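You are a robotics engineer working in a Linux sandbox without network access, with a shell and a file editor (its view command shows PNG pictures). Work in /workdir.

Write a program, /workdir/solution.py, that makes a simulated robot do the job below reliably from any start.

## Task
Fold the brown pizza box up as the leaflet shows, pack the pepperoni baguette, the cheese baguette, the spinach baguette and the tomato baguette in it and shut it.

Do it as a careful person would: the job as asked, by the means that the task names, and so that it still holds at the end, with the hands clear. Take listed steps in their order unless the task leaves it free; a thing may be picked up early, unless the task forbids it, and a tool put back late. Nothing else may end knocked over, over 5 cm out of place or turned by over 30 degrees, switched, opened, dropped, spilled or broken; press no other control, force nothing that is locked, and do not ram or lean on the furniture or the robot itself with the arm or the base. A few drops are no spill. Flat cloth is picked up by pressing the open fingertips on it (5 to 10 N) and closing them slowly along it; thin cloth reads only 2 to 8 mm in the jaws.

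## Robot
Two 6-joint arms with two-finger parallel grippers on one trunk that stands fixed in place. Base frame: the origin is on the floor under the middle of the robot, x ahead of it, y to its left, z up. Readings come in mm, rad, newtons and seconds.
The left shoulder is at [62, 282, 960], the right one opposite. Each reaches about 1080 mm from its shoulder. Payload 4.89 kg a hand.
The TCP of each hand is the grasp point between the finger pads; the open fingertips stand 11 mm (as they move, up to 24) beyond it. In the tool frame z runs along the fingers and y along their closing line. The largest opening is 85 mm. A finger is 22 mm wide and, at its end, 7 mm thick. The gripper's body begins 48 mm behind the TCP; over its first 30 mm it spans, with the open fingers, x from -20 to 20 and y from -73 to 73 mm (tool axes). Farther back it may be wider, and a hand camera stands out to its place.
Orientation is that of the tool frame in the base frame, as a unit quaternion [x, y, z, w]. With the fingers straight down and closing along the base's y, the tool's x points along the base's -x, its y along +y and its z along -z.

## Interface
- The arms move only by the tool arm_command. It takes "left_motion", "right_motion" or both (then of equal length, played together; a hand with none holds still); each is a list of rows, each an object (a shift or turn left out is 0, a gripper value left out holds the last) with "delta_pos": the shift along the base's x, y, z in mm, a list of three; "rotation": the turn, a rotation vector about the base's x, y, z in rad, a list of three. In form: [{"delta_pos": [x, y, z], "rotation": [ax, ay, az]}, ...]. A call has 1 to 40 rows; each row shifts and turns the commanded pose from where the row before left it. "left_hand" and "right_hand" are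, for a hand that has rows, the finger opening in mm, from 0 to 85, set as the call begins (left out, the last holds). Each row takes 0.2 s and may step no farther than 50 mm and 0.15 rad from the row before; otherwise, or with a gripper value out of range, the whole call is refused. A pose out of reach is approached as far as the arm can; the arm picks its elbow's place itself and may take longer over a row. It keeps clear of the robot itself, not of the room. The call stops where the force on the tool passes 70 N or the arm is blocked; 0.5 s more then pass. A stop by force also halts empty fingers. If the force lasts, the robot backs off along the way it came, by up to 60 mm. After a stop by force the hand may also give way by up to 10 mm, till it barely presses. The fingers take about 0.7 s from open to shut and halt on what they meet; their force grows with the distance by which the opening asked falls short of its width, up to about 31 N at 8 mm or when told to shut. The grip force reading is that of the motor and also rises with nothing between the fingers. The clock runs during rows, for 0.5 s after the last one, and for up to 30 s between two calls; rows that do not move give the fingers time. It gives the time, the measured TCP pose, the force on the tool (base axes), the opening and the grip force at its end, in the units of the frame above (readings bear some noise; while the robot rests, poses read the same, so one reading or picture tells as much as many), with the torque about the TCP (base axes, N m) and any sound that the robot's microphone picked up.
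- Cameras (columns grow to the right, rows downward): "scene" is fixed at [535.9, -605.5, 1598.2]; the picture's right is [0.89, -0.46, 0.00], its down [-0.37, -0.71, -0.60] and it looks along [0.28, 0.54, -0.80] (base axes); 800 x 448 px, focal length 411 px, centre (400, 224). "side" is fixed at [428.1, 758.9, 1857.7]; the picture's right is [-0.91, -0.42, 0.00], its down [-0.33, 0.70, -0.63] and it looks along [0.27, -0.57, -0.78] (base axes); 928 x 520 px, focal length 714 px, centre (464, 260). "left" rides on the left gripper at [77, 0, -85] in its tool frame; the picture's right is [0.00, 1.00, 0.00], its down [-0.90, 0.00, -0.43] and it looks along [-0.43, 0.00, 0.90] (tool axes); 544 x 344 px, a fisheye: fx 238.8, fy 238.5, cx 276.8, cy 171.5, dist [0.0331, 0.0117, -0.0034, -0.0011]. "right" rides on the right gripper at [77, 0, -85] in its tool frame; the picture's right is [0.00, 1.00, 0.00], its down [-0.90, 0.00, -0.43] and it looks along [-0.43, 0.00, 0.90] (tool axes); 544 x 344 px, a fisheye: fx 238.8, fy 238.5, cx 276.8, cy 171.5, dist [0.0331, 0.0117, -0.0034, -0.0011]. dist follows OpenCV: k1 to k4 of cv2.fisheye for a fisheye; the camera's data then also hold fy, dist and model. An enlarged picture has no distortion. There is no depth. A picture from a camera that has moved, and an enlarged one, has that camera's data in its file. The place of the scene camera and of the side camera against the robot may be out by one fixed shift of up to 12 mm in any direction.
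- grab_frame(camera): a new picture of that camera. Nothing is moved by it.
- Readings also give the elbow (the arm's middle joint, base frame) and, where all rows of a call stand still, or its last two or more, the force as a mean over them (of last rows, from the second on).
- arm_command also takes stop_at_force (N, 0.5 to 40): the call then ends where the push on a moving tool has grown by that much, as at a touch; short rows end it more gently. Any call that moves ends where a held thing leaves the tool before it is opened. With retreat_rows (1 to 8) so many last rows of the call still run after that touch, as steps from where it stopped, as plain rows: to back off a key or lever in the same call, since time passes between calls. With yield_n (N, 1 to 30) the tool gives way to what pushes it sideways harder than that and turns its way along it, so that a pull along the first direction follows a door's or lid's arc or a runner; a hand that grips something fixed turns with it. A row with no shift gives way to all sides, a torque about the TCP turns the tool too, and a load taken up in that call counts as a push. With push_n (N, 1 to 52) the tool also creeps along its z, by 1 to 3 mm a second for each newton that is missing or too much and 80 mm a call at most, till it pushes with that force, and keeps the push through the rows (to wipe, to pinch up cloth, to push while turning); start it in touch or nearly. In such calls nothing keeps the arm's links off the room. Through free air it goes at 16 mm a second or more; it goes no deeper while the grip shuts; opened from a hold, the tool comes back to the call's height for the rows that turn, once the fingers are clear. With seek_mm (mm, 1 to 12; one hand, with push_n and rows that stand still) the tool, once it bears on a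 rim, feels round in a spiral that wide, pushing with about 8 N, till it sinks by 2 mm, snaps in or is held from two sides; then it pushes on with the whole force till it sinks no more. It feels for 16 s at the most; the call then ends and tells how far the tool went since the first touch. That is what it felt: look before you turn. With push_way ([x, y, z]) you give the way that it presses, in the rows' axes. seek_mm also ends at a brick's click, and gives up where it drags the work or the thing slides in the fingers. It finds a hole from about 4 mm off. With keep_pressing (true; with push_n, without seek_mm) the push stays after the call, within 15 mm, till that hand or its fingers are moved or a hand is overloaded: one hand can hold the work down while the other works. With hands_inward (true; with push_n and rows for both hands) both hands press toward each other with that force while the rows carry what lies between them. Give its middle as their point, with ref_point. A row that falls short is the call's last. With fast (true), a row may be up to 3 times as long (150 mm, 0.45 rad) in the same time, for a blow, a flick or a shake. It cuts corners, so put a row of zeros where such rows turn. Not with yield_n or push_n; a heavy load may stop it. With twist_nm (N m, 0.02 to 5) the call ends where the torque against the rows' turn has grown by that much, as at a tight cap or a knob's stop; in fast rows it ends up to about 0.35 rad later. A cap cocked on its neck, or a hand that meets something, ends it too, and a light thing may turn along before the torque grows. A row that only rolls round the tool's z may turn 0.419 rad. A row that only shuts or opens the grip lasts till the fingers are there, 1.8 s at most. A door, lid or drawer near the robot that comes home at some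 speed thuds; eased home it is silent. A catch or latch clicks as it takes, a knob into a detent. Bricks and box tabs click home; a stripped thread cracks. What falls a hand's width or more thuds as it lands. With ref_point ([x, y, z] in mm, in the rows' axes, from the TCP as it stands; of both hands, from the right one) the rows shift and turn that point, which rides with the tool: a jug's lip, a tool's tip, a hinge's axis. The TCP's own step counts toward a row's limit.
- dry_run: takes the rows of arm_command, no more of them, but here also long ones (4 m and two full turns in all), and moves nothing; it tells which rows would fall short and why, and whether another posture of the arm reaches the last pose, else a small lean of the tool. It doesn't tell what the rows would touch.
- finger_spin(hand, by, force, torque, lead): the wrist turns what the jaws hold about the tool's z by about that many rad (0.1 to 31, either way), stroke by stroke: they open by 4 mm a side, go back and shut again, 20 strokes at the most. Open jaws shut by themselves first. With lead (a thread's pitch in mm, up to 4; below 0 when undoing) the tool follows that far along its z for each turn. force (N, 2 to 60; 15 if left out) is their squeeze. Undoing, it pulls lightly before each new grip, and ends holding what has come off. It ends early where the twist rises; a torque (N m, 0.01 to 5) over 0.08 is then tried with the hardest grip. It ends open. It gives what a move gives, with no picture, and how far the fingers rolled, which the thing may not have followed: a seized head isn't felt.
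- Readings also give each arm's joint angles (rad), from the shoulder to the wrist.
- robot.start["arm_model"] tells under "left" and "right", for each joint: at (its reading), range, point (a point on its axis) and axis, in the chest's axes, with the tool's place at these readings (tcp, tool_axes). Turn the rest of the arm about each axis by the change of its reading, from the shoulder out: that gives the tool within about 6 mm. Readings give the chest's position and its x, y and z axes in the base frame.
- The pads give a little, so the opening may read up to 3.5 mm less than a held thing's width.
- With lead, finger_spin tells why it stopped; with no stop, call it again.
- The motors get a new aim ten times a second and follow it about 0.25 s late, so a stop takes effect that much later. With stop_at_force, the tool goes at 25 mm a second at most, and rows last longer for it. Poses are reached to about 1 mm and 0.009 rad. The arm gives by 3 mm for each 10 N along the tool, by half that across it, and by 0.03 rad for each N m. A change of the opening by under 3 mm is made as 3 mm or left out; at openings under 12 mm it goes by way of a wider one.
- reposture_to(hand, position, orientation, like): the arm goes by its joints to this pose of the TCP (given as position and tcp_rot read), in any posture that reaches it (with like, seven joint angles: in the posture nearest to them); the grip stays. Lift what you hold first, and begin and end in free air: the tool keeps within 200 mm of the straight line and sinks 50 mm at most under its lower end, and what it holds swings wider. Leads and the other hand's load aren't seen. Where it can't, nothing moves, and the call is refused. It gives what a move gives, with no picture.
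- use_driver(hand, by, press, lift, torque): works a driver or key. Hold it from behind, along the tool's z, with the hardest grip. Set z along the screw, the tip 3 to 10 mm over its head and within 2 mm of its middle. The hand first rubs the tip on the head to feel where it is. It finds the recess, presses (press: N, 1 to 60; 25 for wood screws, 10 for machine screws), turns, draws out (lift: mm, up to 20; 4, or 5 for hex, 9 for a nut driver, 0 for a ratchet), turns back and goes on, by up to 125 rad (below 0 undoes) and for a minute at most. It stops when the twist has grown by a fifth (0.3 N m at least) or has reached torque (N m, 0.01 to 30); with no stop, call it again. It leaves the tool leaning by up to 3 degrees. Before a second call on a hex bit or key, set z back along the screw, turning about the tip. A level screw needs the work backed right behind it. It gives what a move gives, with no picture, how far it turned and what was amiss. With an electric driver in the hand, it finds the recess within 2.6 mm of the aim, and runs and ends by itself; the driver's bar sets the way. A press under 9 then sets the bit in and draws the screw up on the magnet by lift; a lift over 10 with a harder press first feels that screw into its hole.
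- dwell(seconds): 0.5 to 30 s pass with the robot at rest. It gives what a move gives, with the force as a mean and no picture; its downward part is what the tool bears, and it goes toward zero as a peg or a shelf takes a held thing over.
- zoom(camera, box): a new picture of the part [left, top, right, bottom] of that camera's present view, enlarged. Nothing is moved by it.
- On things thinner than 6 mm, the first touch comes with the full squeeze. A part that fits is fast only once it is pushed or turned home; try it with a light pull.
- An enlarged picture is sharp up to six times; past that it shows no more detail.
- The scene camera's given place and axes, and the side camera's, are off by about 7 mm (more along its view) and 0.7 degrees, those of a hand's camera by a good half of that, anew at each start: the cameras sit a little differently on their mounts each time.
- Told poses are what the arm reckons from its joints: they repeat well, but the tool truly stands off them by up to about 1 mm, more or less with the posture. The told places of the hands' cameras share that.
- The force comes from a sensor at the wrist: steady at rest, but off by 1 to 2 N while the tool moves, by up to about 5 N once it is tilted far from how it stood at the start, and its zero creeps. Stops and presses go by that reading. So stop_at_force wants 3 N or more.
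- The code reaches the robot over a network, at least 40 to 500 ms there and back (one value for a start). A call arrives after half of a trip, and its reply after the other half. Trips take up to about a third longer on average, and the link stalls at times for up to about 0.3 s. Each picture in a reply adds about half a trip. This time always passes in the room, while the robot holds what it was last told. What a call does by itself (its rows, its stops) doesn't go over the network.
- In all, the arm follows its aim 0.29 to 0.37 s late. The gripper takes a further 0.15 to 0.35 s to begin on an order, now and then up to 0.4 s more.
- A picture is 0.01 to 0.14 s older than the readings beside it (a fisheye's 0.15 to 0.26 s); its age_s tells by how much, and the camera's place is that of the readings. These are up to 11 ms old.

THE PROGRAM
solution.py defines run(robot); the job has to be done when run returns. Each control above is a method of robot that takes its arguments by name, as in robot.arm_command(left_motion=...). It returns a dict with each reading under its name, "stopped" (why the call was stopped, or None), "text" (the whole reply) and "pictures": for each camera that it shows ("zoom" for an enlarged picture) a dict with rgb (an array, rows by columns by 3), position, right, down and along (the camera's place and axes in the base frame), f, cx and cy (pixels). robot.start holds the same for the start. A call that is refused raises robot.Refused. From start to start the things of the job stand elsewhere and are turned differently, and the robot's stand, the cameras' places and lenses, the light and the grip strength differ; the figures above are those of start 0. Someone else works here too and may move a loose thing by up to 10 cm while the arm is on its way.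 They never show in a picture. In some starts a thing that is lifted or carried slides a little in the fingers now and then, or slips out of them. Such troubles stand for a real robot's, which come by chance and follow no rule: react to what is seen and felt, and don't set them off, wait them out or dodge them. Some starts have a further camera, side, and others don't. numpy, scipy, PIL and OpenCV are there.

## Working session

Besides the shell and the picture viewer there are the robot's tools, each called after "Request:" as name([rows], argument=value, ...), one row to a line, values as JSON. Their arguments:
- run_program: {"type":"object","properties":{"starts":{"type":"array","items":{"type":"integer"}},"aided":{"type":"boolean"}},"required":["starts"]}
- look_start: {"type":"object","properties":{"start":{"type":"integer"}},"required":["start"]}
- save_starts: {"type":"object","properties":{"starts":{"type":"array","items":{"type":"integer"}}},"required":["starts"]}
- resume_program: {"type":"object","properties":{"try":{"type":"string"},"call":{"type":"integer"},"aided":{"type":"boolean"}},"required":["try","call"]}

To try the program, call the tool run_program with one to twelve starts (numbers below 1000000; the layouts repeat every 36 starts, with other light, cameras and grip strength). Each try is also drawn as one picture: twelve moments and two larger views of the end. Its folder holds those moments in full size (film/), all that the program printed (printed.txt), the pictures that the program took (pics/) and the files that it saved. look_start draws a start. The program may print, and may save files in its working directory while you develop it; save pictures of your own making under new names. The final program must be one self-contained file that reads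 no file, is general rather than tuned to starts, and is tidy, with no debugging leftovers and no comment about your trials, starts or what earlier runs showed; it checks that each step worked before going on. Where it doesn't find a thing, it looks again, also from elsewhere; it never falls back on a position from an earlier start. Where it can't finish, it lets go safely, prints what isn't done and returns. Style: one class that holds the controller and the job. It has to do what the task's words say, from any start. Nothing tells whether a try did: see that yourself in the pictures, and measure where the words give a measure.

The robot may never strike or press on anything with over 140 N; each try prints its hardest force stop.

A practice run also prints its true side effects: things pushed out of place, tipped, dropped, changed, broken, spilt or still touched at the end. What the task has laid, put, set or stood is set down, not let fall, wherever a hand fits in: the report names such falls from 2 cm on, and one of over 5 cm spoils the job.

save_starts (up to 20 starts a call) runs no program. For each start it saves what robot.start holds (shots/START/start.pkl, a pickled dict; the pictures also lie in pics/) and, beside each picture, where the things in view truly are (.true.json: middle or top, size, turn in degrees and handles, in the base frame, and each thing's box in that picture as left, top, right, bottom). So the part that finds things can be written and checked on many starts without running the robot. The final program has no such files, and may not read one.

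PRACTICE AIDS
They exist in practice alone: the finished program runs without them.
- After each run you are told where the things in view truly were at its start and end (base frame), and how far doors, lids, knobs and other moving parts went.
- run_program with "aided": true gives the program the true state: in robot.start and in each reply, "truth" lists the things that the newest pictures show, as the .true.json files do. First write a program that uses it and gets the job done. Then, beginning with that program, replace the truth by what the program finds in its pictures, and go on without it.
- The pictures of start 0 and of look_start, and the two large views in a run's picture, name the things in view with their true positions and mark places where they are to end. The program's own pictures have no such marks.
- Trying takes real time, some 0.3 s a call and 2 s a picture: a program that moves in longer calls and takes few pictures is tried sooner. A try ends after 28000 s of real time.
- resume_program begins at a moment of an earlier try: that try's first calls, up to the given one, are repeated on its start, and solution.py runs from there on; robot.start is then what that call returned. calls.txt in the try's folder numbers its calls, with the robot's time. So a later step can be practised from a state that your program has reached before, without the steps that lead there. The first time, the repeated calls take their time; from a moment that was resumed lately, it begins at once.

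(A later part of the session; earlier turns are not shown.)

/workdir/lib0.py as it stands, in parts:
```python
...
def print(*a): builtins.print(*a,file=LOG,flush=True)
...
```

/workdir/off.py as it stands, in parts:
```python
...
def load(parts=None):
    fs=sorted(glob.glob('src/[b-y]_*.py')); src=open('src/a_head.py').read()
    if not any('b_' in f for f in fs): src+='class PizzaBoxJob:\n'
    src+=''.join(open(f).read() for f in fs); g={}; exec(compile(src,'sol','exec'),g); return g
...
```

```bash
cd /workdir && cat src/h_pack.py src/y_job.py src/z_run.py; cat build.py; tail -30 solution.py
```

```text
    # ------------------------------------------------------------------ packing

    def seek(self, kind):
        """Find the baguette with this topping among those that are still to be packed."""
        kinds = [name for name, _, _ in PACKING[len(self.packed):]]
        board, found = self.local((self.board.mean(0), np.eye(3)))[0], []
        for spot, height in ((board, 200), (board, 300), (board / 2, 300), (0 * board, 200)):
            self.overlook('left', (*spot[:2], height), -EX, 85)
            for one in self.find_baguettes(self.look('left'), self.world((vec(*spot[:2], BOARD_TOP + 12), np.eye(3)))[0], 330):
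                if not self.is_packed(one[0]) and all(np.linalg.norm(one[0] - other[0]) > 30 for other in found):
                    found.append(one)
            if len(found) >= len(kinds):
                chosen = max(itertools.permutations(found[:len(kinds)]), key=lambda order: sum(one[2][name] for one, name in zip(order, kinds)))
                return chosen[kinds.index(kind)][:2]
        if not found:
            raise Unfinished(f'the {kind} baguette was not found')
        return found[0][:2]

    def is_packed(self, middle):
        x, y, _ = self.local((middle, np.eye(3)))[0]
        return abs(y) < 40 and any(abs(x - place) < 25 for place in self.packed)

    def choose_grip(self, middle, way, slot):
        """The easiest grip on a baguette (base frame): the poses for taking it and for setting it down, and the opening."""
        on_board = cv2.pointPolygonTest(self.board[:, :2].astype(np.float32), tuple(middle[:2]), True) > -10
        middle, axes = self.local((vec(*middle[:2], TABLE + BOARD_TOP * on_board), np.eye(3)))
        ways = []
        for grip, end, side, camera in itertools.product(GRIPS, (1, -1), (1, -1), (-1, 1)):
            take = self.grip_pose(middle, end * axes @ way, grip, side, camera)
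            put = self.grip_pose(vec(slot, -3, CARD + 3), EY, (*grip[:3], 0), side, camera)
            if side == 1 or grip[2]:
                ways.append([take, put, shifted(take, 75 * UP), shifted(put, 75 * UP)])
        take, put, *_ = ways[self.ease('left', ways, self.place[None], ample=12, cost=0.2).argmax()]
        return take, put, min(62 + 50 * abs(take[1][:, 1] @ axes @ way), 85)

    def look_again(self, middle, way):
        """Look for a baguette about its last place; tell its middle and way, or None."""
        found = self.find_baguettes(self.look('left'), middle, 100)
        near = [one[:2] for one in found if abs((one[0] - middle) @ np.cross(UP, way)) < 20]
        return near[0] if near else None

    def take(self, middle, way, slot):
        """Grip a baguette and lift it; tell the pose for setting it down, or None."""
        first = self.choose_grip(middle, way, slot)[0]
        self.fly('left', shifted(first, 75 * UP), 85, rest=3)
        seen = self.look_again(middle, way)
        if seen is None:
            return None
        take, put, opening = self.choose_grip(*seen, slot)
        if np.abs(first[1] - take[1]).max() > 0.15:
            self.fly('left', shifted(take, 75 * UP))
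        self.follow('left', [shifted(take, 50 * UP)], opening, rest=0)
        if not self.follow('left', [take], stop_at_force=6):
            take = shifted(self.local(self.pose('left')), 2 * UP)
            self.follow('left', [take])
        held = 36 < self.grip('left', 0) < 54
        if not held or abs(((self.look_again(*seen) or seen)[0] - seen[0]) @ way) > 17:
            self.grip('left', opening)
            self.follow('left', [shifted(take, 75 * UP)])
            return None
        self.follow('left', [shifted(take, 68 * UP)], step=20, rest=3)
        return put if self.opening('left') > 36 else None

    def set_down(self, put):
        """Lower a baguette into the box, shifting it away from whatever it meets on the way; tell where the hand ends."""
        for _ in range(5):
            self.follow('left', [put], stop_at_force=5)
            position, axes = self.local(self.pose('left'))
            if position[2] < put[0][2] + 9:
                break
            torques = []
            for lift in (-3, 5):
                self.follow('left', [(position + lift * UP, axes)], rest=3)
                torques.append(vec(*self.reply['left_ft_torque']) @ box_frame(self.place)[1])
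            away = np.cross(torques[0] - torques[1], UP)
            put = shifted(put, unit(away + 1e-9) * (4, 11, 0))
            self.follow('left', [(vec(*put[0][:2], position[2] + 5), axes)])
        return position, axes

    def bring(self, middle, way, slot):
        """Carry a baguette into the box; tell whether it was still in the hand when that was set down."""
        put = self.take(middle, way, slot)
        if put is None:
            return False
        corners = vec(slot, -3, CARD + 3) + list(itertools.product((-27, 27), (-72, 72), (0, 24)))
        self.hover('left', shifted(put, 70 * UP), load=(corners - put[0]) @ put[1])
        if self.opening('left') < 36:
            return False
        put = self.set_down(put)
        self.grip('left', max(self.opening('left'), 45) + 6)
        self.follow('left', [shifted(put, 75 * UP)], step=20, rest=0)
        return True

    def pack_one(self, kind, slot, place):
        """Set a baguette down in the box, and push it aside to leave room for the fingers that bring the next."""
        middle, way = self.seek(kind)
        (x, y, _), axes = self.local((middle, np.eye(3)))
        in_its_slot = abs(y + 3) < 14 and abs(axes @ way @ EX) < 0.2 and min(slot, place) - 9 < x < max(slot, place) + 9
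        if not in_its_slot and not self.bring(middle, way, slot):
            return False
        if place != slot:
            out, axes = np.sign(place - slot), self.easiest('left', self.packing_ways())[0][1]
            start, end = (x if in_its_slot else slot) - 41 * out, place - 34.5 * out
            self.fly('left', tool_pose((start, -3, 75), axes), 0)
            if self.follow('left', [tool_pose((start, -3, 7), axes)], stop_at_force=6):
                self.follow('left', [tool_pose((end, -3, 7), axes)], step=5)
            self.follow('left', [tool_pose((end - 6 * out, -3, z), axes) for z in (9, 90)], rest=0)
        if self.food_at(place) > 0.3:
            self.packed.append(place)
        return place in self.packed

    def food_at(self, place):
        """Look into the box; tell what share of a baguette's place there shows food."""
        self.overlook('left', (0, -25, 130), EY, 85)
        self.locate('left')
        view, (origin, axes) = self.look('left'), box_frame(self.place)
        grid = vec(place, -3, 21) + np.arange(-50, 51, 2.0)[:, None, None] * EY + np.arange(-14, 15, 2.0)[:, None] * EX
        return self.food(view, origin + grid @ axes.T).mean()

    def pack(self):
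        self.stint = None
        self.rise('left', 130)
        self.park('right')
        self.make_room(self.shut_stint(), [('left', self.packing_ways())])
        for kind, slot, place in PACKING:
            self.persist(None, f'the {kind} baguette is not in the box', self.pack_one, kind, slot, place)

    # ------------------------------------------------------------------ shutting

    def tuck_pose(self, rise, flap, away=1.7):
        """The shut fingertips on the flap's outer face, with the lid at this angle over the box."""
        crease, along, _ = self.lid_frame(90, 90 - rise)
        _, out, normal = self.lid_frame(90, 90 - rise + flap)
        _, y, z = crease + 163.3 * along + 32 * out - away * normal
        return self.nudge_pose(y + 2, z, 28)

    def lower_lid(self):
        """The right hand brings the lid down, with the left one first as a stop and then tucking the flap in."""
            self.drive({'left': map(self.world, left), 'right': map(self.world, right)})

        ajar = [{'back': b, 'lid': l, 'flap': f} for b, l, f in ((88, 85, 25), (80, 70, 60), (55, 55, 60), (42, 20, 60), (20, 45, 65))]
        self.fly('left', self.nudge_pose(135, 135, 35), 0)
        self.outcomes = [{}, *ajar]
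        back, lid = self.check_lid()
        self.outcomes = [SHUT, *ajar]
        self.follow('left', [self.nudge_pose(115, 75, 45)], rest=0)
        self.creep('left', [self.nudge_pose(y, 42, 45) for y in (100, 90)])
        self.fly('right', self.lid_push_pose(back, lid, 240, 55, 50), 76, rest=0)
        self.follow('right', [self.lid_push_pose(back, lid, 150, 55, 30)], rest=0)
        self.creep('right', [self.lid_push_pose(*angles, 150) for angles in np.linspace((back, lid), (72, max(lid, 18)), 9)]
                   + [self.lid_push_pose(angle, max(lid, 20), height) for angle, height in ((78, 110), (84, 80), (90, 70))])
        self.creep('right', [self.straddle_pose(rise) for rise in np.linspace(np.clip(85 - lid, 21, 65), 21, 18)])
        self.follow('left', [self.nudge_pose(135, 60, 45), self.nudge_pose(135, 135, 35), self.tuck_pose(22, 54, 14)])
        self.follow('left', [self.tuck_pose(22, flap) for flap in np.linspace(54, 112, 9)])
        together([self.nudge_pose(72, z, 28) for z in np.linspace(82, 66, 7)], [self.straddle_pose(rise) for rise in np.linspace(18, 8, 7)])
        self.follow('left', [self.nudge_pose(*pose) for pose in ((100, 80, 28), (100, 120, 20), (55, 120, 10))])
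        together([self.nudge_pose(55, z, 10) for z in np.linspace(85, 58, 7)], [self.straddle_pose(rise) for rise in np.linspace(8, 1, 7)])
        self.wait(6)
        pressed = self.force('left')[2]
        self.follow('right', [self.lid_push_pose(90, 90, 55, 10, 30), self.lid_push_pose(90, 90, -60, 20, 200)], rest=0)
        self.follow('left', [self.nudge_pose(55, 170, 10)], rest=0)
        self.park('right')
        self.overlook('left', (0, -20, 200), EY, 85)
        self.locate('left')
        return pressed < 12 and self.folds['back'] + self.folds['lid'] > 174 and self.folds['flap'] > 60

    def shut(self):
        """Step 8 of the leaflet."""
        self.persist(None, 'the lid is not shut', self.lower_lid)
        self.park('left')

    # ------------------------------------------------------------------ the job

    def stages(self):
        return [(self.survey, 'finding the blank'), (self.calibrate_hands, 'measuring the blank'),
                (self.fold_sides, 'the sides'), (self.fold_ears, 'the ears'), (self.fold_front, 'the front wall'),
                (self.fold_back, 'the back wall'), (self.fold_lid, "the lid's wings and flap"),
                (self.pack, 'packing the baguettes'), (self.shut, 'shutting the box')]

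    def run(self):
        stages = self.stages()
        while stages:
            try:
                stages[0][0]()
            except (Unfinished, self.robot.Refused) as trouble:
                print(f'Stopped: {trouble}. Not done: ' + ', '.join(name for _, name in stages) + '.')
                self.let_go()
                return
            stages.pop(0)
        print('The box is folded, packed and shut.')


def run(robot):
    PizzaBoxJob(robot).run()
"""build.py [final] | [last=stage] [first=stage] [from=RUN:state] [v=tag,tag] [vh=left] [va=front,top] [custom=file]"""
import sys,glob,pickle,base64
a=dict(x.split('=',1) if '=' in x else (x,1) for x in sys.argv[1:])
src=''.join(open(f).read() for f in sorted(glob.glob('src/[a-y]_*.py')))
if 'final' in a: src+=open('src/z_run.py').read()
else:
    st='';c0=0
    if 'from' in a:
        r,n=a['from'].split(':'); d=glob.glob(f'runs/{r}*')[0]; c0,s=pickle.load(open(d+'/states.pkl','rb'))[n]; st=base64.b64encode(pickle.dumps(s)).decode(); print('resume',d,c0)
        a.setdefault('first',n)
    src+=f"FIRST={a.get('first')!r}; LAST={a.get('last')!r}; STATE={st!r}; CALL0={c0}; VERBOSE={a['v'].split(',') if 'v' in a else None!r}; VH={a.get('vh','left,right').split(',')!r}; VA={a.get('va','').split(',')!r}; EXTRA=('baguettes','packed'); CUSTOM={open(a['custom']).read() if 'custom' in a else ''!r}\n"+open('dev.py').read()
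compile(src,'s','exec'); open('solution.py','w').write(src); print(len(src.split('\n')),'lines')
        if name in s.states and name!='end': name+="'"
        s.states[name]=(s.robot.n+CALL0,{k:pickle.loads(pickle.dumps(getattr(s,k,None))) for k in KEEP+EXTRA}); pickle.dump(s.states,open('states.pkl','wb'))
    def persist(s,stint,what,step,*args):
        def st(*a):
            s.tag=step.__name__; s.ev=''; nm=s.tag+''.join(str(x)[:2] for x in a[:1 if s.tag=='pack_one' else 3]); s.snap(nm)
            n0=s.robot.n+CALL0
            try: r=step(*a)
            except Blocked as e: log(f' {nm} BLOCKED {e}'[:150],s.ev); raise
            log(f' {n0} {nm}','ok' if r else 'FAIL',s.ev,'' if r else s.ang()); return r
        return super().persist(stint,what,st,*args)
    def stages(s):
        out=[]
        for f,n in super().stages():
            def g(f=f):
                s.tag=f.__name__; s.snap(f.__name__); n0=s.robot.n+CALL0; f(); s.snap('end')
                log(f"{n0} {f.__name__} done t={s.reply['t']:.0f}",'err',s.place-s.tp if s.tp is not None else '',*([s.place] if f.__name__ in ('survey','shut') else []))
            out.append((g,n,f.__name__))
        names=[o[2] for o in out]
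        return [o[:2] for o in out[names.index(FIRST) if FIRST else 0:names.index(LAST)+1 if LAST else None]]
def run(robot):
    j=Dev(robot)
    try:
        if STATE:
            for k,v in pickle.loads(base64.b64decode(STATE)).items(): setattr(j,k,v)
            if j.obstacles is not None: j.map_room()
            j.truth(robot.start)
        if CUSTOM: exec(CUSTOM,dict(globals(),j=j,robot=robot))
        else: j.run()
    except Exception: log(traceback.format_exc()[-900:])
    log('end',j.robot.n+CALL0,j.ang(),j.bag() if j.place is not None else '')
```

```bash
cd /workdir && grep -n "^FIRST=" solution.py | cut -c1-100; grep -o "CALL0=[0-9]*; VERBOSE=[^;]*;" solution.py; grep -c "dropped" solution.py
```

```text
1425:FIRST='pack_onepe'; LAST=None; STATE='gASVWBsAAAAAAAB9lCiMBWZpeGVklI+UKIwFaW5uZXKUjANlYXKUSv///
CALL0=327; VERBOSE=['x'];
1
```

Request:
resume_program(try="083_start11", call=327, aided=true)

```text
start 11: the program ran to its end; ended at 1032 s after 109 calls; force stops 0; side effects: cheese baguette was let fall 2 cm into its place; picture: runs/084_start11/film.png
truly, at the start (base frame, mm): brown pizza box middle [784.0, -180.0, 741.0], turned 166.0 degrees; pepperoni baguette middle [686.0, 139.0, 757.0], turned -79.0 degrees; brown pizza box inside top [784.0, -182.0, 743.0], turned 166.0 degrees; cheese baguette middle [765.0, 152.0, 757.0], turned -84.0 degrees; spinach baguette middle [844.0, 165.0, 757.0], turned -80.0 degrees; tomato baguette middle [923.0, 177.0, 757.0], turned -82.0 degrees; brown pizza box right back ear middle [616.0, -253.0, 741.0], turned to 0.0 degrees (shut 90.0, open 0.0); brown pizza box right lid wing middle [598.0, -365.0, 741.0], turned to 0.0 degrees (shut 90.0, open 0.0); brown pizza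 box right side middle [643.0, -144.0, 741.0], turned to 0.0 degrees (shut 90.0, open 0.0); brown pizza box back wall middle [757.0, -290.0, 741.0], turned to -0.0 degrees (shut 90.0, open 0.0); brown pizza box lid middle [730.0, -395.0, 741.0], turned to 0.0 degrees (shut 90.0, open 0.0); brown pizza box right front ear middle [671.0, -35.0, 741.0], turned to -0.0 degrees (shut 90.0, open 0.0); baguette board middle [805.0, 158.0, 744.0], turned -81.0 degrees; brown pizza box lid flap middle [705.0, -495.0, 741.0], turned to 0.0 degrees (shut 90.0, open 0.0); brown pizza box front wall middle [812.0, -70.0, 741.0], turned to -0.0 degrees (shut 90.0, open 0.0); brown pizza box wall top middle [820.0, -41.0, 741.0], turned to -0.0 degrees (shut 90.0, open 0.0)
truly, at the end (base frame, mm): brown pizza box middle [758.0, -135.0, 741.0], turned 144.0 degrees; pepperoni baguette middle [690.0, -89.0, 752.0], turned -127.0 degrees; brown pizza box inside top [757.0, -137.0, 743.0], turned 144.0 degrees; cheese baguette middle [825.0, -186.0, 752.0], turned 55.0 degrees; spinach baguette middle [844.0, 165.0, 757.0], turned -80.0 degrees; tomato baguette middle [923.0, 177.0, 757.0], turned -82.0 degrees; brown pizza box wall top middle [808.0, -68.0, 795.0], turned to 80.6 degrees (shut 90.0, open 0.0); brown pizza box inner wall middle [805.0, -71.0, 770.0], turned to 98.5 degrees (shut 90.0, open 0.0); brown pizza box left side middle [854.0, -206.0, 768.0], turned to 88.7 degrees (shut 90.0, open 0.0); brown pizza box front wall middle [810.0, -65.0, 768.0], turned to 89.5 degrees (shut 90.0, open 0.0); brown pizza box left back ear middle [779.0, -258.0, 769.0], turned to 84.1 degrees (shut 90.0, open 0.0); brown pizza box left front ear middle [880.0, -122.0, 769.0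], turned to 89.6 degrees (shut 90.0, open 0.0); brown pizza box back wall middle [694.0, -222.0, 757.0], turned to 35.5 degrees (shut 90.0, open 0.0); brown pizza box right back ear middle [634.0, -151.0, 769.0], turned to 84.1 degrees (shut 90.0, open 0.0); brown pizza box right front ear middle [735.0, -15.0, 769.0], turned to 89.6 degrees (shut 90.0, open 0.0); brown pizza box right side middle [662.0, -64.0, 768.0], turned to 88.7 degrees (shut 90.0, open 0.0)
truly, parts that move: brown pizza box right back ear turns from 90 (shut) to 0 (open) degrees: 0 at the start, -27.9 to 136.8 on the way, 84.1 at the end; brown pizza box right lid wing turns from 90 (shut) to 0 (open) degrees: 0 at the start, -0.3 to 153.3 on the way, 89.8 at the end; brown pizza box right side turns from 90 (shut) to 0 (open) degrees: 0 at the start, 0 to 146.9 on the way, 88.7 at the end; brown pizza box back wall turns from 90 (shut) to 0 (open) degrees: -0 at the start, -0 to 89.2 on the way, 35.5 at the end; brown pizza box lid turns from 90 (shut) to 0 (open) degrees: 0 at the start, 0 to 28.9 on the way, 11.5 at the end; brown pizza box right front ear turns from 90 (shut) to 0 (open) degrees: -0 at the start, -27.9 to 136.7 on the way, 89.6 at the end; brown pizza box lid flap turns from 90 (shut) to 0 (open) degrees: 0 at the start, -11.5 to 6.7 on the way, -1.2 at the end; brown pizza box front wall turns from 90 (shut) to 0 (open) degrees: -0 at the start, -0 to 90.5 on the way, 89.5 at the end
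```

```bash
cd /workdir; ls runs | tail -3; cut -c1-330 runs/084*/log.txt; cat runs/084*/printed.txt | tail -5 | cut -c1-300; tail -30 runs/084*/calls.txt | cut -c1-200
```

```text
082_start11
083_start11
084_start11
dropped 0 [('pep', [686.0, 140.0, 757.0], -79.0, 0)]
   loc v4 pack_one sh=0.82 mv=141 err=[ 26.2 -23.2  -0.8]
   loc v5 pack_one sh=0.84 mv=35 err=[1.3 0.7 0. ]
   loc v6 pack_one sh=0.82 mv=8 err=[-3.4 -5.9 -0.1]
 327 pack_onepe FAIL  la=0,2 la=-2,0 lean=0 o=62 m=3 pep e=0,-1,1 seen=-1.00  s-=89 s+=89 e-+=90 e++=90 e--=84 e+-=84 front=90 top=80 inner=99 back=36 lid=12 flap=-1 w-=90 w+=92
   loc v10 pack_one sh=1.00 mv=8 err=[-1.1  1.4  0.8]
 345 pack_onepe ok  la=0,0 la=-8,-0 lean=0 o=62 m=3 pep e=-1,-1,1 seen=0.78  
dropped 1 [('che', [867.0, -42.0, 778.0], 53.0, 28)]
 366 pack_onech FAIL  la=2,-0 la=0,2 lean=22 o=62 m=5 che e=2,0,0 seen=-1.00 pep[-82.  -3.  12.] -1 che[ 32. 140.  38.] -1 tilt28 s-=89 s+=89 e-+=90 e++=90 e--=84 e+-=84 front=90 top=81 inner=98 back=36 lid=12 flap=-1 w-=90 w+=92
    401 pack_one left  (row 6: joint 3 at its end (1 is at the shoulder); short by 6.0 mm and 0.0 rad) m [-1, 25]
    402 pack_one left  (row 1: joint 3 at its end (1 is at the shoulder); short by 5.0 mm and 0.0 rad) m [-1, 25]
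 pack_onech BLOCKED the left hand fell short of its aim  la=-3,12 la=-15,3 lean=22 o=62 m=22 che e=-8,-1,-2 seen=-1.00 pep[-82.  -3.  12.] -1 che[71. -1. 12.] 1
    404 pack_one left  (row 2: joint 3 at its end (1 is at the shoulder); short by 10.0 mm and 0.0 rad) m [-1, 25]
    405 pack_one left  (row 2: joint 3 at its end (1 is at the shoulder); short by 26.0 mm and 0.0 rad) m [0, 25]
    414 pack_one left  (row 16: joint 3 at its end (1 is at the shoulder); short by 7.0 mm and 0.017 rad) m [0, 25]
    416 pack_one left  (row 1: joint 3 at its end (1 is at the shoulder); short by 4.0 mm and 0.0 rad) m [0, 25]
 pack_onech BLOCKED the left hand fell short of its aim  seen=-1.00 pep[-82.  -3.  12.] -1 che[84. -1. 12.] 1
    418 pack_one left  (row 2: joint 3 at its end (1 is at the shoulder); short by 10.0 mm and 0.0 rad) m [-1, 25]
    419 pack_one left  (row 2: joint 3 at its end (1 is at the shoulder); short by 27.0 mm and 0.0 rad) m [-1, 25]
    428 pack_one left  (row 16: joint 3 at its end (1 is at the shoulder); short by 6.0 mm and 0.017 rad) m [0, 25]
    430 pack_one left  (row 2: joint 3 at its end (1 is at the shoulder); short by 7.0 mm and 0.0 rad) m [0, 25]
    431 pack_one left  (row 1: joint 3 at its end (1 is at the shoulder); short by 5.0 mm and 0.017 rad) m [0, 25]
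 pack_onech BLOCKED the left hand fell short of its aim  seen=-1.00 pep[-82.  -3.  12.] -1 che[84. -1. 12.] 1
    433 pack_one left  (row 2: joint 3 at its end (1 is at the shoulder); short by 10.0 mm and 0.0 rad) m [-1, 25]
    434 pack_one left  (row 2: joint 3 at its end (1 is at the shoulder); short by 26.0 mm and 0.0 rad) m [-1, 25]
cheese
end 436 s-=89 s+=89 e-+=90 e++=90 e--=84 e+-=84 front=90 top=81 inner=98 back=36 lid=12 flap=-1 w-=90 w+=92 pep[-82.  -3.  12.] -1 che[84. -1. 12.] 1
407 967.9 s arm_command
408 973.8 s arm_command
409 973.9 s grab_frame
410 977.1 s arm_command
411 977.2 s grab_frame
412 980.3 s arm_command
413 980.4 s grab_frame
414 986.3 s arm_command
415 990.3 s arm_command
416 991.4 s arm_command
417 993.8 s arm_command
418 995.0 s arm_command
419 996.2 s arm_command
420 998.2 s arm_command
421 999.5 s arm_command
422 1005.4 s arm_command
423 1005.5 s grab_frame
424 1008.5 s arm_command
425 1008.7 s grab_frame
426 1011.8 s arm_command
427 1011.9 s grab_frame
428 1017.7 s arm_command
429 1021.7 s arm_command
430 1023.0 s arm_command
431 1024.0 s arm_command
432 1026.6 s arm_command
433 1027.8 s arm_command
434 1029.1 s arm_command
435 1031.1 s arm_command
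436 1032.3 s arm_command
```

```bash
cd /workdir && cut -c1-260 runs/083*/log.txt | tail -22; python - <<'E'
import pickle
s=pickle.load(open('runs/083_start11/states.pkl','rb'))
for k,(c,v) in s.items(): print(k,c,v['place'])
s=pickle.load(open('runs/084_start11/states.pkl','rb'))
for k,(c,v) in s.items(): print(k,c,v['place'])
E
sed -n 320,335p runs/084*/calls.txt; cat dev.py | head -90
```

```text
  . 190 r [  -0.1 -270.5  313.8] F[-0.   0.6 -0.6] o84.7 back=38 lid=13 w-=90 
  . 192 r [  -1.  -269.2  313.7] F[ 0.6 -0.1 -0.7] o84.7 back=38 lid=13 w-=90 
  . 193 r [  -1.1 -269.4  313.7] F[ 0.1  0.2 -0.6] o84.7 back=38 lid=13 w-=90 
  . 194 r [   0.6 -336.1  162.6] F[-0.1 -1.  -1.7] o76.0 back=38 lid=13 w-=90 
  . 195 r [   0.1 -265.3  102.3] F[-0.3 -1.7 -1.2] o76.0 back=38 lid=13 w-=90 
  . 196 r [  0.6 -85.   91.2] F[-0.2 -2.2 -0.7] o76.0 back=88 lid=24 w-=90 
  . 197 r [  1.3 -54.   63.7] F[-0.4 -2.   0.7] o76.0 back=90 lid=68 w-=90 
  . 198 r [  0.3 -53.8  64.4] F[ 0.6 -2.1  0.3] o76.0 back=90 lid=68 w-=90 
  . 199 r [  0.4 -54.8  63.7] F[-0.4 -4.1 -0.9] o76.4 back=88 lid=71 w-=90 
  . 200 r [  1.  -51.9  59.9] F[ 0.2 -4.6  5.7] o77.5 back=89 lid=79 w-=90 
  . 201 r [  1.  -51.9  57.2] F[ 0.3 -1.8  0.8] o76.0 back=90 lid=81 w-=90 
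  . 202 r [  1.  -51.9  57.4] F[-0.2 -2.2  0.2] o76.0 back=88 lid=82 w-=90 
  . 203 r [  1.2 -50.7  52.6] F[ 0.2 -1.  -0.1] o76.0 back=88 lid=92 w-=90 
  . 204 r [  1.2 -50.8  52.6] F[-0.2 -0.6 -0.1] o76.0 back=88 lid=92 w-=90 
  . 205 r [   0.5 -182.2  244. ] F[-0.1  0.  -1.4] o76.0 back=88 lid=92 w-=90 
  . 206 r [   0.5 -181.9  243.9] F[ 0.1 -0.3 -1.4] o76.0 back=88 lid=92 w-=90 
  . 207 r [   0.7 -182.1  288.7] F[-0.3 -0.4 -1.5] o76.0 back=88 lid=92 w-=90 
  . 208 r [-262.1 -428.1  327.7] F[-0.1  1.  -0.7] o76.0 back=88 lid=92 w-=90 
  . 209 r [-262.5 -428.4  327.8] F[-0.5  0.5 -0.5] o76.0 back=88 lid=92 w-=90 
 407 lower_lid ok  v44:34/38,19/13 H v45:88/88,92/92,87/87 
  . 211 r [-262.5 -429.5  327.9] F[ 0.3 -0.4 -0.9] o76.0 back=88 lid=92 w-=90 
end 432 s-=89 s+=89 e-+=90 e++=90 e--=90 e+-=90 front=90 top=80 inner=99 back=88 lid=92 flap=87 w-=90 w+=92 pep[-87.  -2.  12.] -2 che[84. -3. 12.] -0 spi[-41.  -3.  12.] -1 tom[22. -2. 12.] -1
fold_wing-1 221 [ 760.8990274  -205.97222942    7.60078667]
fold_wing1 260 [ 738.07463345 -208.35058288  -27.00580963]
fold_flap 296 [ 737.24898947 -209.03136925  -28.38366418]
pack_onepe 327 [ 7.13691281e+02 -1.10340752e+02  5.20409856e-02]
pack_onech 348 [ 7.12463634e+02 -1.09719818e+02 -1.83259134e-01]
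pack_onesp 369 [ 7.12855859e+02 -1.09628550e+02 -1.78007481e-01]
pack_oneto 390 [ 7.12682593e+02 -1.09917287e+02 -1.89436220e-01]
lower_lid 407 [ 7.12559785e+02 -1.09766641e+02 -2.11040191e-01]
pack_onepe 327 [ 7.13691281e+02 -1.10340752e+02  5.20409856e-02]
pack_onepe' 345 [ 754.98369004 -141.31840664  -36.63021061]
pack_onech 366 [ 756.86064868 -134.07425321  -36.41860972]
pack_onech' 421 [ 757.67076857 -135.75136119  -36.39676185]
320 762.2 s arm_command
321 765.3 s arm_command
322 766.8 s arm_command
323 768.9 s arm_command
324 773.2 s arm_command
325 773.4 s grab_frame
326 775.7 s arm_command
327 775.9 s grab_frame
328 781.0 s arm_command
329 781.1 s grab_frame
330 787.5 s arm_command
331 787.6 s grab_frame
332 789.7 s arm_command
333 792.9 s arm_command
334 795.4 s arm_command
335 795.5 s grab_frame
import pickle, time, traceback, base64
np.set_printoptions(precision=1,suppress=True,linewidth=250)
LOG=open('log.txt','w')
def log(*a): print(*a,file=LOG,flush=True)
NAMES={'right side':('side',-1),'left side':('side',1),'right front ear':('ear',-1,1),'left front ear':('ear',1,1),'right back ear':('ear',-1,-1),'left back ear':('ear',1,-1),
 'front wall':'front','wall top':'top','inner wall':'inner','back wall':'back','lid':'lid','lid flap':'flap','right lid wing':('wing',-1),'left lid wing':('wing',1)}
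def short(k): return k if isinstance(k,str) else k[0][0]+''.join('+' if v>0 else '-' for v in k[1:])
def true_place(T):
    L={'right side':(-119,0),'left side':(119,0),'back wall':(0,-86.5),'front wall':(0,86.5)}; P=[(0,0)];Q=[T['brown pizza box']['centre'][:2]]
    for k,v in L.items():
        if k in T: P.append(v); Q.append(T[k]['pivot'][:2])
    if len(P)<3: return np.array([*Q[0],(T['brown pizza box']['yaw'])%360-180])
    P=np.array(P,float);Q=np.array(Q,float); p=P-P.mean(0); q=Q-Q.mean(0)
    a=np.arctan2((p[:,0]*q[:,1]-p[:,1]*q[:,0]).sum(),(p*q).sum()); B=np.array([[np.cos(a),-np.sin(a)],[np.sin(a),np.cos(a)]])
    return np.array([*(Q.mean(0)-B@P.mean(0)),np.degrees(a)])
class Spy:
    def __init__(s,r): s._r=r; s.n=0
    def __getattr__(s,k):
        v=getattr(s._r,k)
        if k in ('start','Refused'): return v
        def f(**kw): r=v(**kw); s.n+=1; return r
        return f
KEEP=('fixed','cast','mount','place','folds','edge','board','obstacles')
class Dev(PizzaBoxJob):
    def __init__(s,robot):
        super().__init__(Spy(robot)); s.T={}; s.live={}; s.rec=open('rec.pkl','wb'); s.nv=0; s.tp=None; s.tag=''; s.states={}; s.share=0; s.ev=''
    def truth(s,r):
        s.live={t['name'].replace('brown pizza box ',''):t for t in r.get('truth') or [] if isinstance(t,dict)}; s.T.update(s.live)
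        if 'brown pizza box' in s.live: s.tp=true_place(s.live)
    def tf(s): return {v:s.T[k]['now'] for k,v in NAMES.items() if k in s.T}
    def ang(s): return ' '.join(f'{short(k)}={v:.0f}' for k,v in s.tf().items() if abs(v)>0.6)
    def note(s,r):
        super().note(r); s.truth(r)
        for l in r['text'].split('\n'):
            if 'heard' in l: log('   ',s.robot.n,l[:50])
            if 'out of reach' in l: log('   ',s.robot.n+CALL0,s.tag,l[:5],l[l.find('(row'):][:110],'m',[int(s.margin(h,s.pose(h)[0][None],s.pose(h)[1][None],s.balls(OTHER[h],*s.pose(OTHER[h]))[None])[0]) for h in HANDS] if s.room is not None else '')
        if r.get('stopped') and 'held thing' in r['stopped']: s.ev+=' H'
        elif r.get('stopped') and 'change' not in r['stopped']: log('   ',s.robot.n,r['stopped'][:90])
        if VERBOSE and s.place is not None and (VERBOSE is True or s.tag in VERBOSE): log('  .',s.robot.n,*[f"{h[0]} {s.spot(h,fingertip(s.opening(h)))} F{s.force(h)} o{s.opening(h)}" for h in VH],' '.join(f'{short(k)}={v:.0f}' for k,v in s.tf().items() if short(k) in VA),s.edgept())
    def edgept(s):
        if 'inner' not in VA: return ''
        t=s.tf(); al=np.cumsum([t[k] for k in ('front','top','inner')]); L=vec(53,6.7,50.3); return vec(86.5+L@cos(al),1.5+L@sin(al))
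    def look(s,h,load=()):
        r=s.robot.grab_frame(camera=h); s.truth(r); p=r['pictures'][h]; s.nv+=1
        pickle.dump(dict(i=s.nv,call=s.robot.n,tag=s.tag,hand=h,pic=dict(p,rgb=cv2.imencode('.png',p['rgb'])[1]),place=s.place,folds=dict(s.folds),mount=dict(s.mount),cast=dict(s.cast),tp=s.tp,tf=s.tf(),T=dict(s.T),pose=s.pose(h),o=s.opening(h),load=load),s.rec); s.rec.flush()
        v=s.develop(h,p); s.hide_hand(v,s.pose(h),s.opening(h),load); return v
    def fit_box(s,*a,**k):
        r=super().fit_box(*a,**k); s.share=max(s.share,r[2]); return r
    def locate(s,h,*a,**k):
        oc=s.outcomes[0]; s.share=0; m=super().locate(h,*a,**k); e=s.place-s.tp if s.tp is not None else 0
        if s.share<0.75 or m>8 or np.abs(e*np.array([1,1,3])).max()>3.5: log(f'   loc v{s.nv} {s.tag} sh={s.share:.2f} mv={m:.0f} err={e}')
        if oc: s.ev+=f' v{s.nv}:'+','.join(f"{s.folds.get(k,0):.0f}/{s.tf().get(k,np.nan):.0f}" for k in list(oc)[:3 if s.tag!='fold_side' else 1])
        return m
    def feel_edge(s,*a):
        r=super().feel_edge(*a); s.ev+=f' edge{r[0]} pre={r[1]:.1f}'; return r
    def choose_place(s,st,c,ch,b):
        t=time.time(); g=super().choose_place(st,c,ch,b); m=s.comfort(st,g[None]).max()
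        if (g!=s.place).any() or m<25: log(f'  plan {s.place}->{g} v={g[:2]@s.edge[0][:2]-s.edge[1]:.0f} m={m:.0f}',[int(s.ease(h,w,g[None]).max()) for h,w in ch],f'{time.time()-t:.1f}s')
        return g
    def bag(s):
        o,B=box_frame(s.tp if s.tp is not None else s.place); r=[]
        for k,t in s.T.items():
            if k.endswith('baguette'):
                p=(np.array(t['centre'])-o)@B
                if np.abs(p[:2]).max()<140: r.append(f"{k[:3]}{p.round()} {(t['yaw']-s.place[2])%180-90:.0f}"+(f" tilt{t['tilt']:.0f}" if t.get('tilt',0)>2 else ''))
        return ' '.join(r)
    def choose_grip(s,m,w,slot):
        r=super().choose_grip(m,w,slot); B={k:t for k,t in s.T.items() if k.endswith('baguette')}
        s.gv=f" lean={np.degrees(np.arccos(-r[0][1][2,2])):.0f} o={r[2]:.0f} m={s.ease('left',[list(r[:2])],s.place[None]).max():.0f}"
        if B:
            k=min(B,key=lambda k:np.linalg.norm(B[k]['centre'][:2]-m[:2])); e=m-B[k]['centre']
            s.gv+=f" {k[:3]} e={e@w:.0f},{e@np.cross(UP,w):.0f},{(np.degrees(np.arctan2(w[1],w[0]))-B[k]['yaw']+90)%180-90:.0f}"
        return r
    def look_again(s,m,w):
        r=super().look_again(m,w); s.ev+=' la=None' if r is None else f' la={(r[0]-m)@w:.0f},{(r[0]-m)@np.cross(UP,w):.0f}'; return r
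    def food_at(s,p):
        s.seen=super().food_at(p); return s.seen
    def pack_one(s,*a):
        s.seen=-1; s.gv=''
        try: return super().pack_one(*a)
        finally: s.ev+=s.gv+f' seen={s.seen:.2f} '+(s.bag() if s.seen<0.3 else '')
    def set_up(s,st):
        s.tag='set_up'
        try: super().set_up(st)
        except Blocked as e: log(f' {s.robot.n+CALL0} set_up BLOCKED {e}'[:120]); raise
    def snap(s,name):
        if name in s.states and name!='end': name+="'"
        s.states[name]=(s.robot.n+CALL0,{k:pickle.loads(pickle.dumps(getattr(s,k,None))) for k in KEEP+EXTRA}); pickle.dump(s.states,open('states.pkl','wb'))
    def persist(s,stint,what,step,*args):
        def st(*a):
```

```bash
cd /workdir && ls runs/084*/ runs/084*/film | head -50; diff <(sed -n 215,328p runs/083*/calls.txt) <(sed -n 215,328p runs/084*/calls.txt) | head -40; grep -v "^  \." runs/083*/log.txt | cut -c1-220 | head -30
```

```text
runs/084_start11/:
calls.txt
film
film.png
log.txt
pics
printed.txt
rec.pkl
solution.py
states.pkl

runs/084_start11/film:
00_0s.png
01_42s.png
02_71s.png
03_116s.png
04_178s.png
05_257s.png
06_322s.png
07_453s.png
08_629s.png
09_827s.png
10_921s.png
11_1032s.png
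114c114
< 328 778.9 s arm_command
---
> 328 781.0 s arm_command
 221 fold_wing-1 ok  v2:40/41,14/nan v4:40/41,15/29,90/90 
  plan [ 761.6 -208.2    7.9]->[ 736.6 -208.2  -27.1] v=158 m=25 [] 0.5s
 260 fold_wing1 ok  v9:39/40,14/13 v11:40/41,15/23,93/93 
  plan [ 735.9 -209.8  -28.3]->[ 735.9 -209.8  -28.3] v=158 m=20 [] 0.5s
 296 fold_flap ok  v14:39/41,16/23 v16:35/39,20/14,56/55 
  plan [ 736.5 -209.7  -28.2]->[ 711.5 -109.7   -0.2] v=134 m=25 [25] 0.3s
 327 pack_onepe ok  la=0,0 la=-8,-0 lean=0 o=62 m=3 pep e=0,-1,1 seen=0.76  
 348 pack_onech ok  la=0,0 la=-2,0 lean=0 o=62 m=3 che e=-0,0,0 seen=0.87  
 369 pack_onesp ok  la=2,-2 la=-4,1 lean=0 o=62 m=3 spi e=0,-1,-1 seen=0.97  
 390 pack_oneto ok  la=2,-2 la=-2,0 lean=0 o=62 m=3 tom e=1,0,1 seen=0.57  
 407 lower_lid ok  v44:34/38,19/13 H v45:88/88,92/92,87/87 
end 432 s-=89 s+=89 e-+=90 e++=90 e--=90 e+-=90 front=90 top=80 inner=99 back=88 lid=92 flap=87 w-=90 w+=92 pep[-87.  -2.  12.] -2 che[84. -3. 12.] -0 spi[-41.  -3.  12.] -1 tom[22. -2. 12.] -1
```

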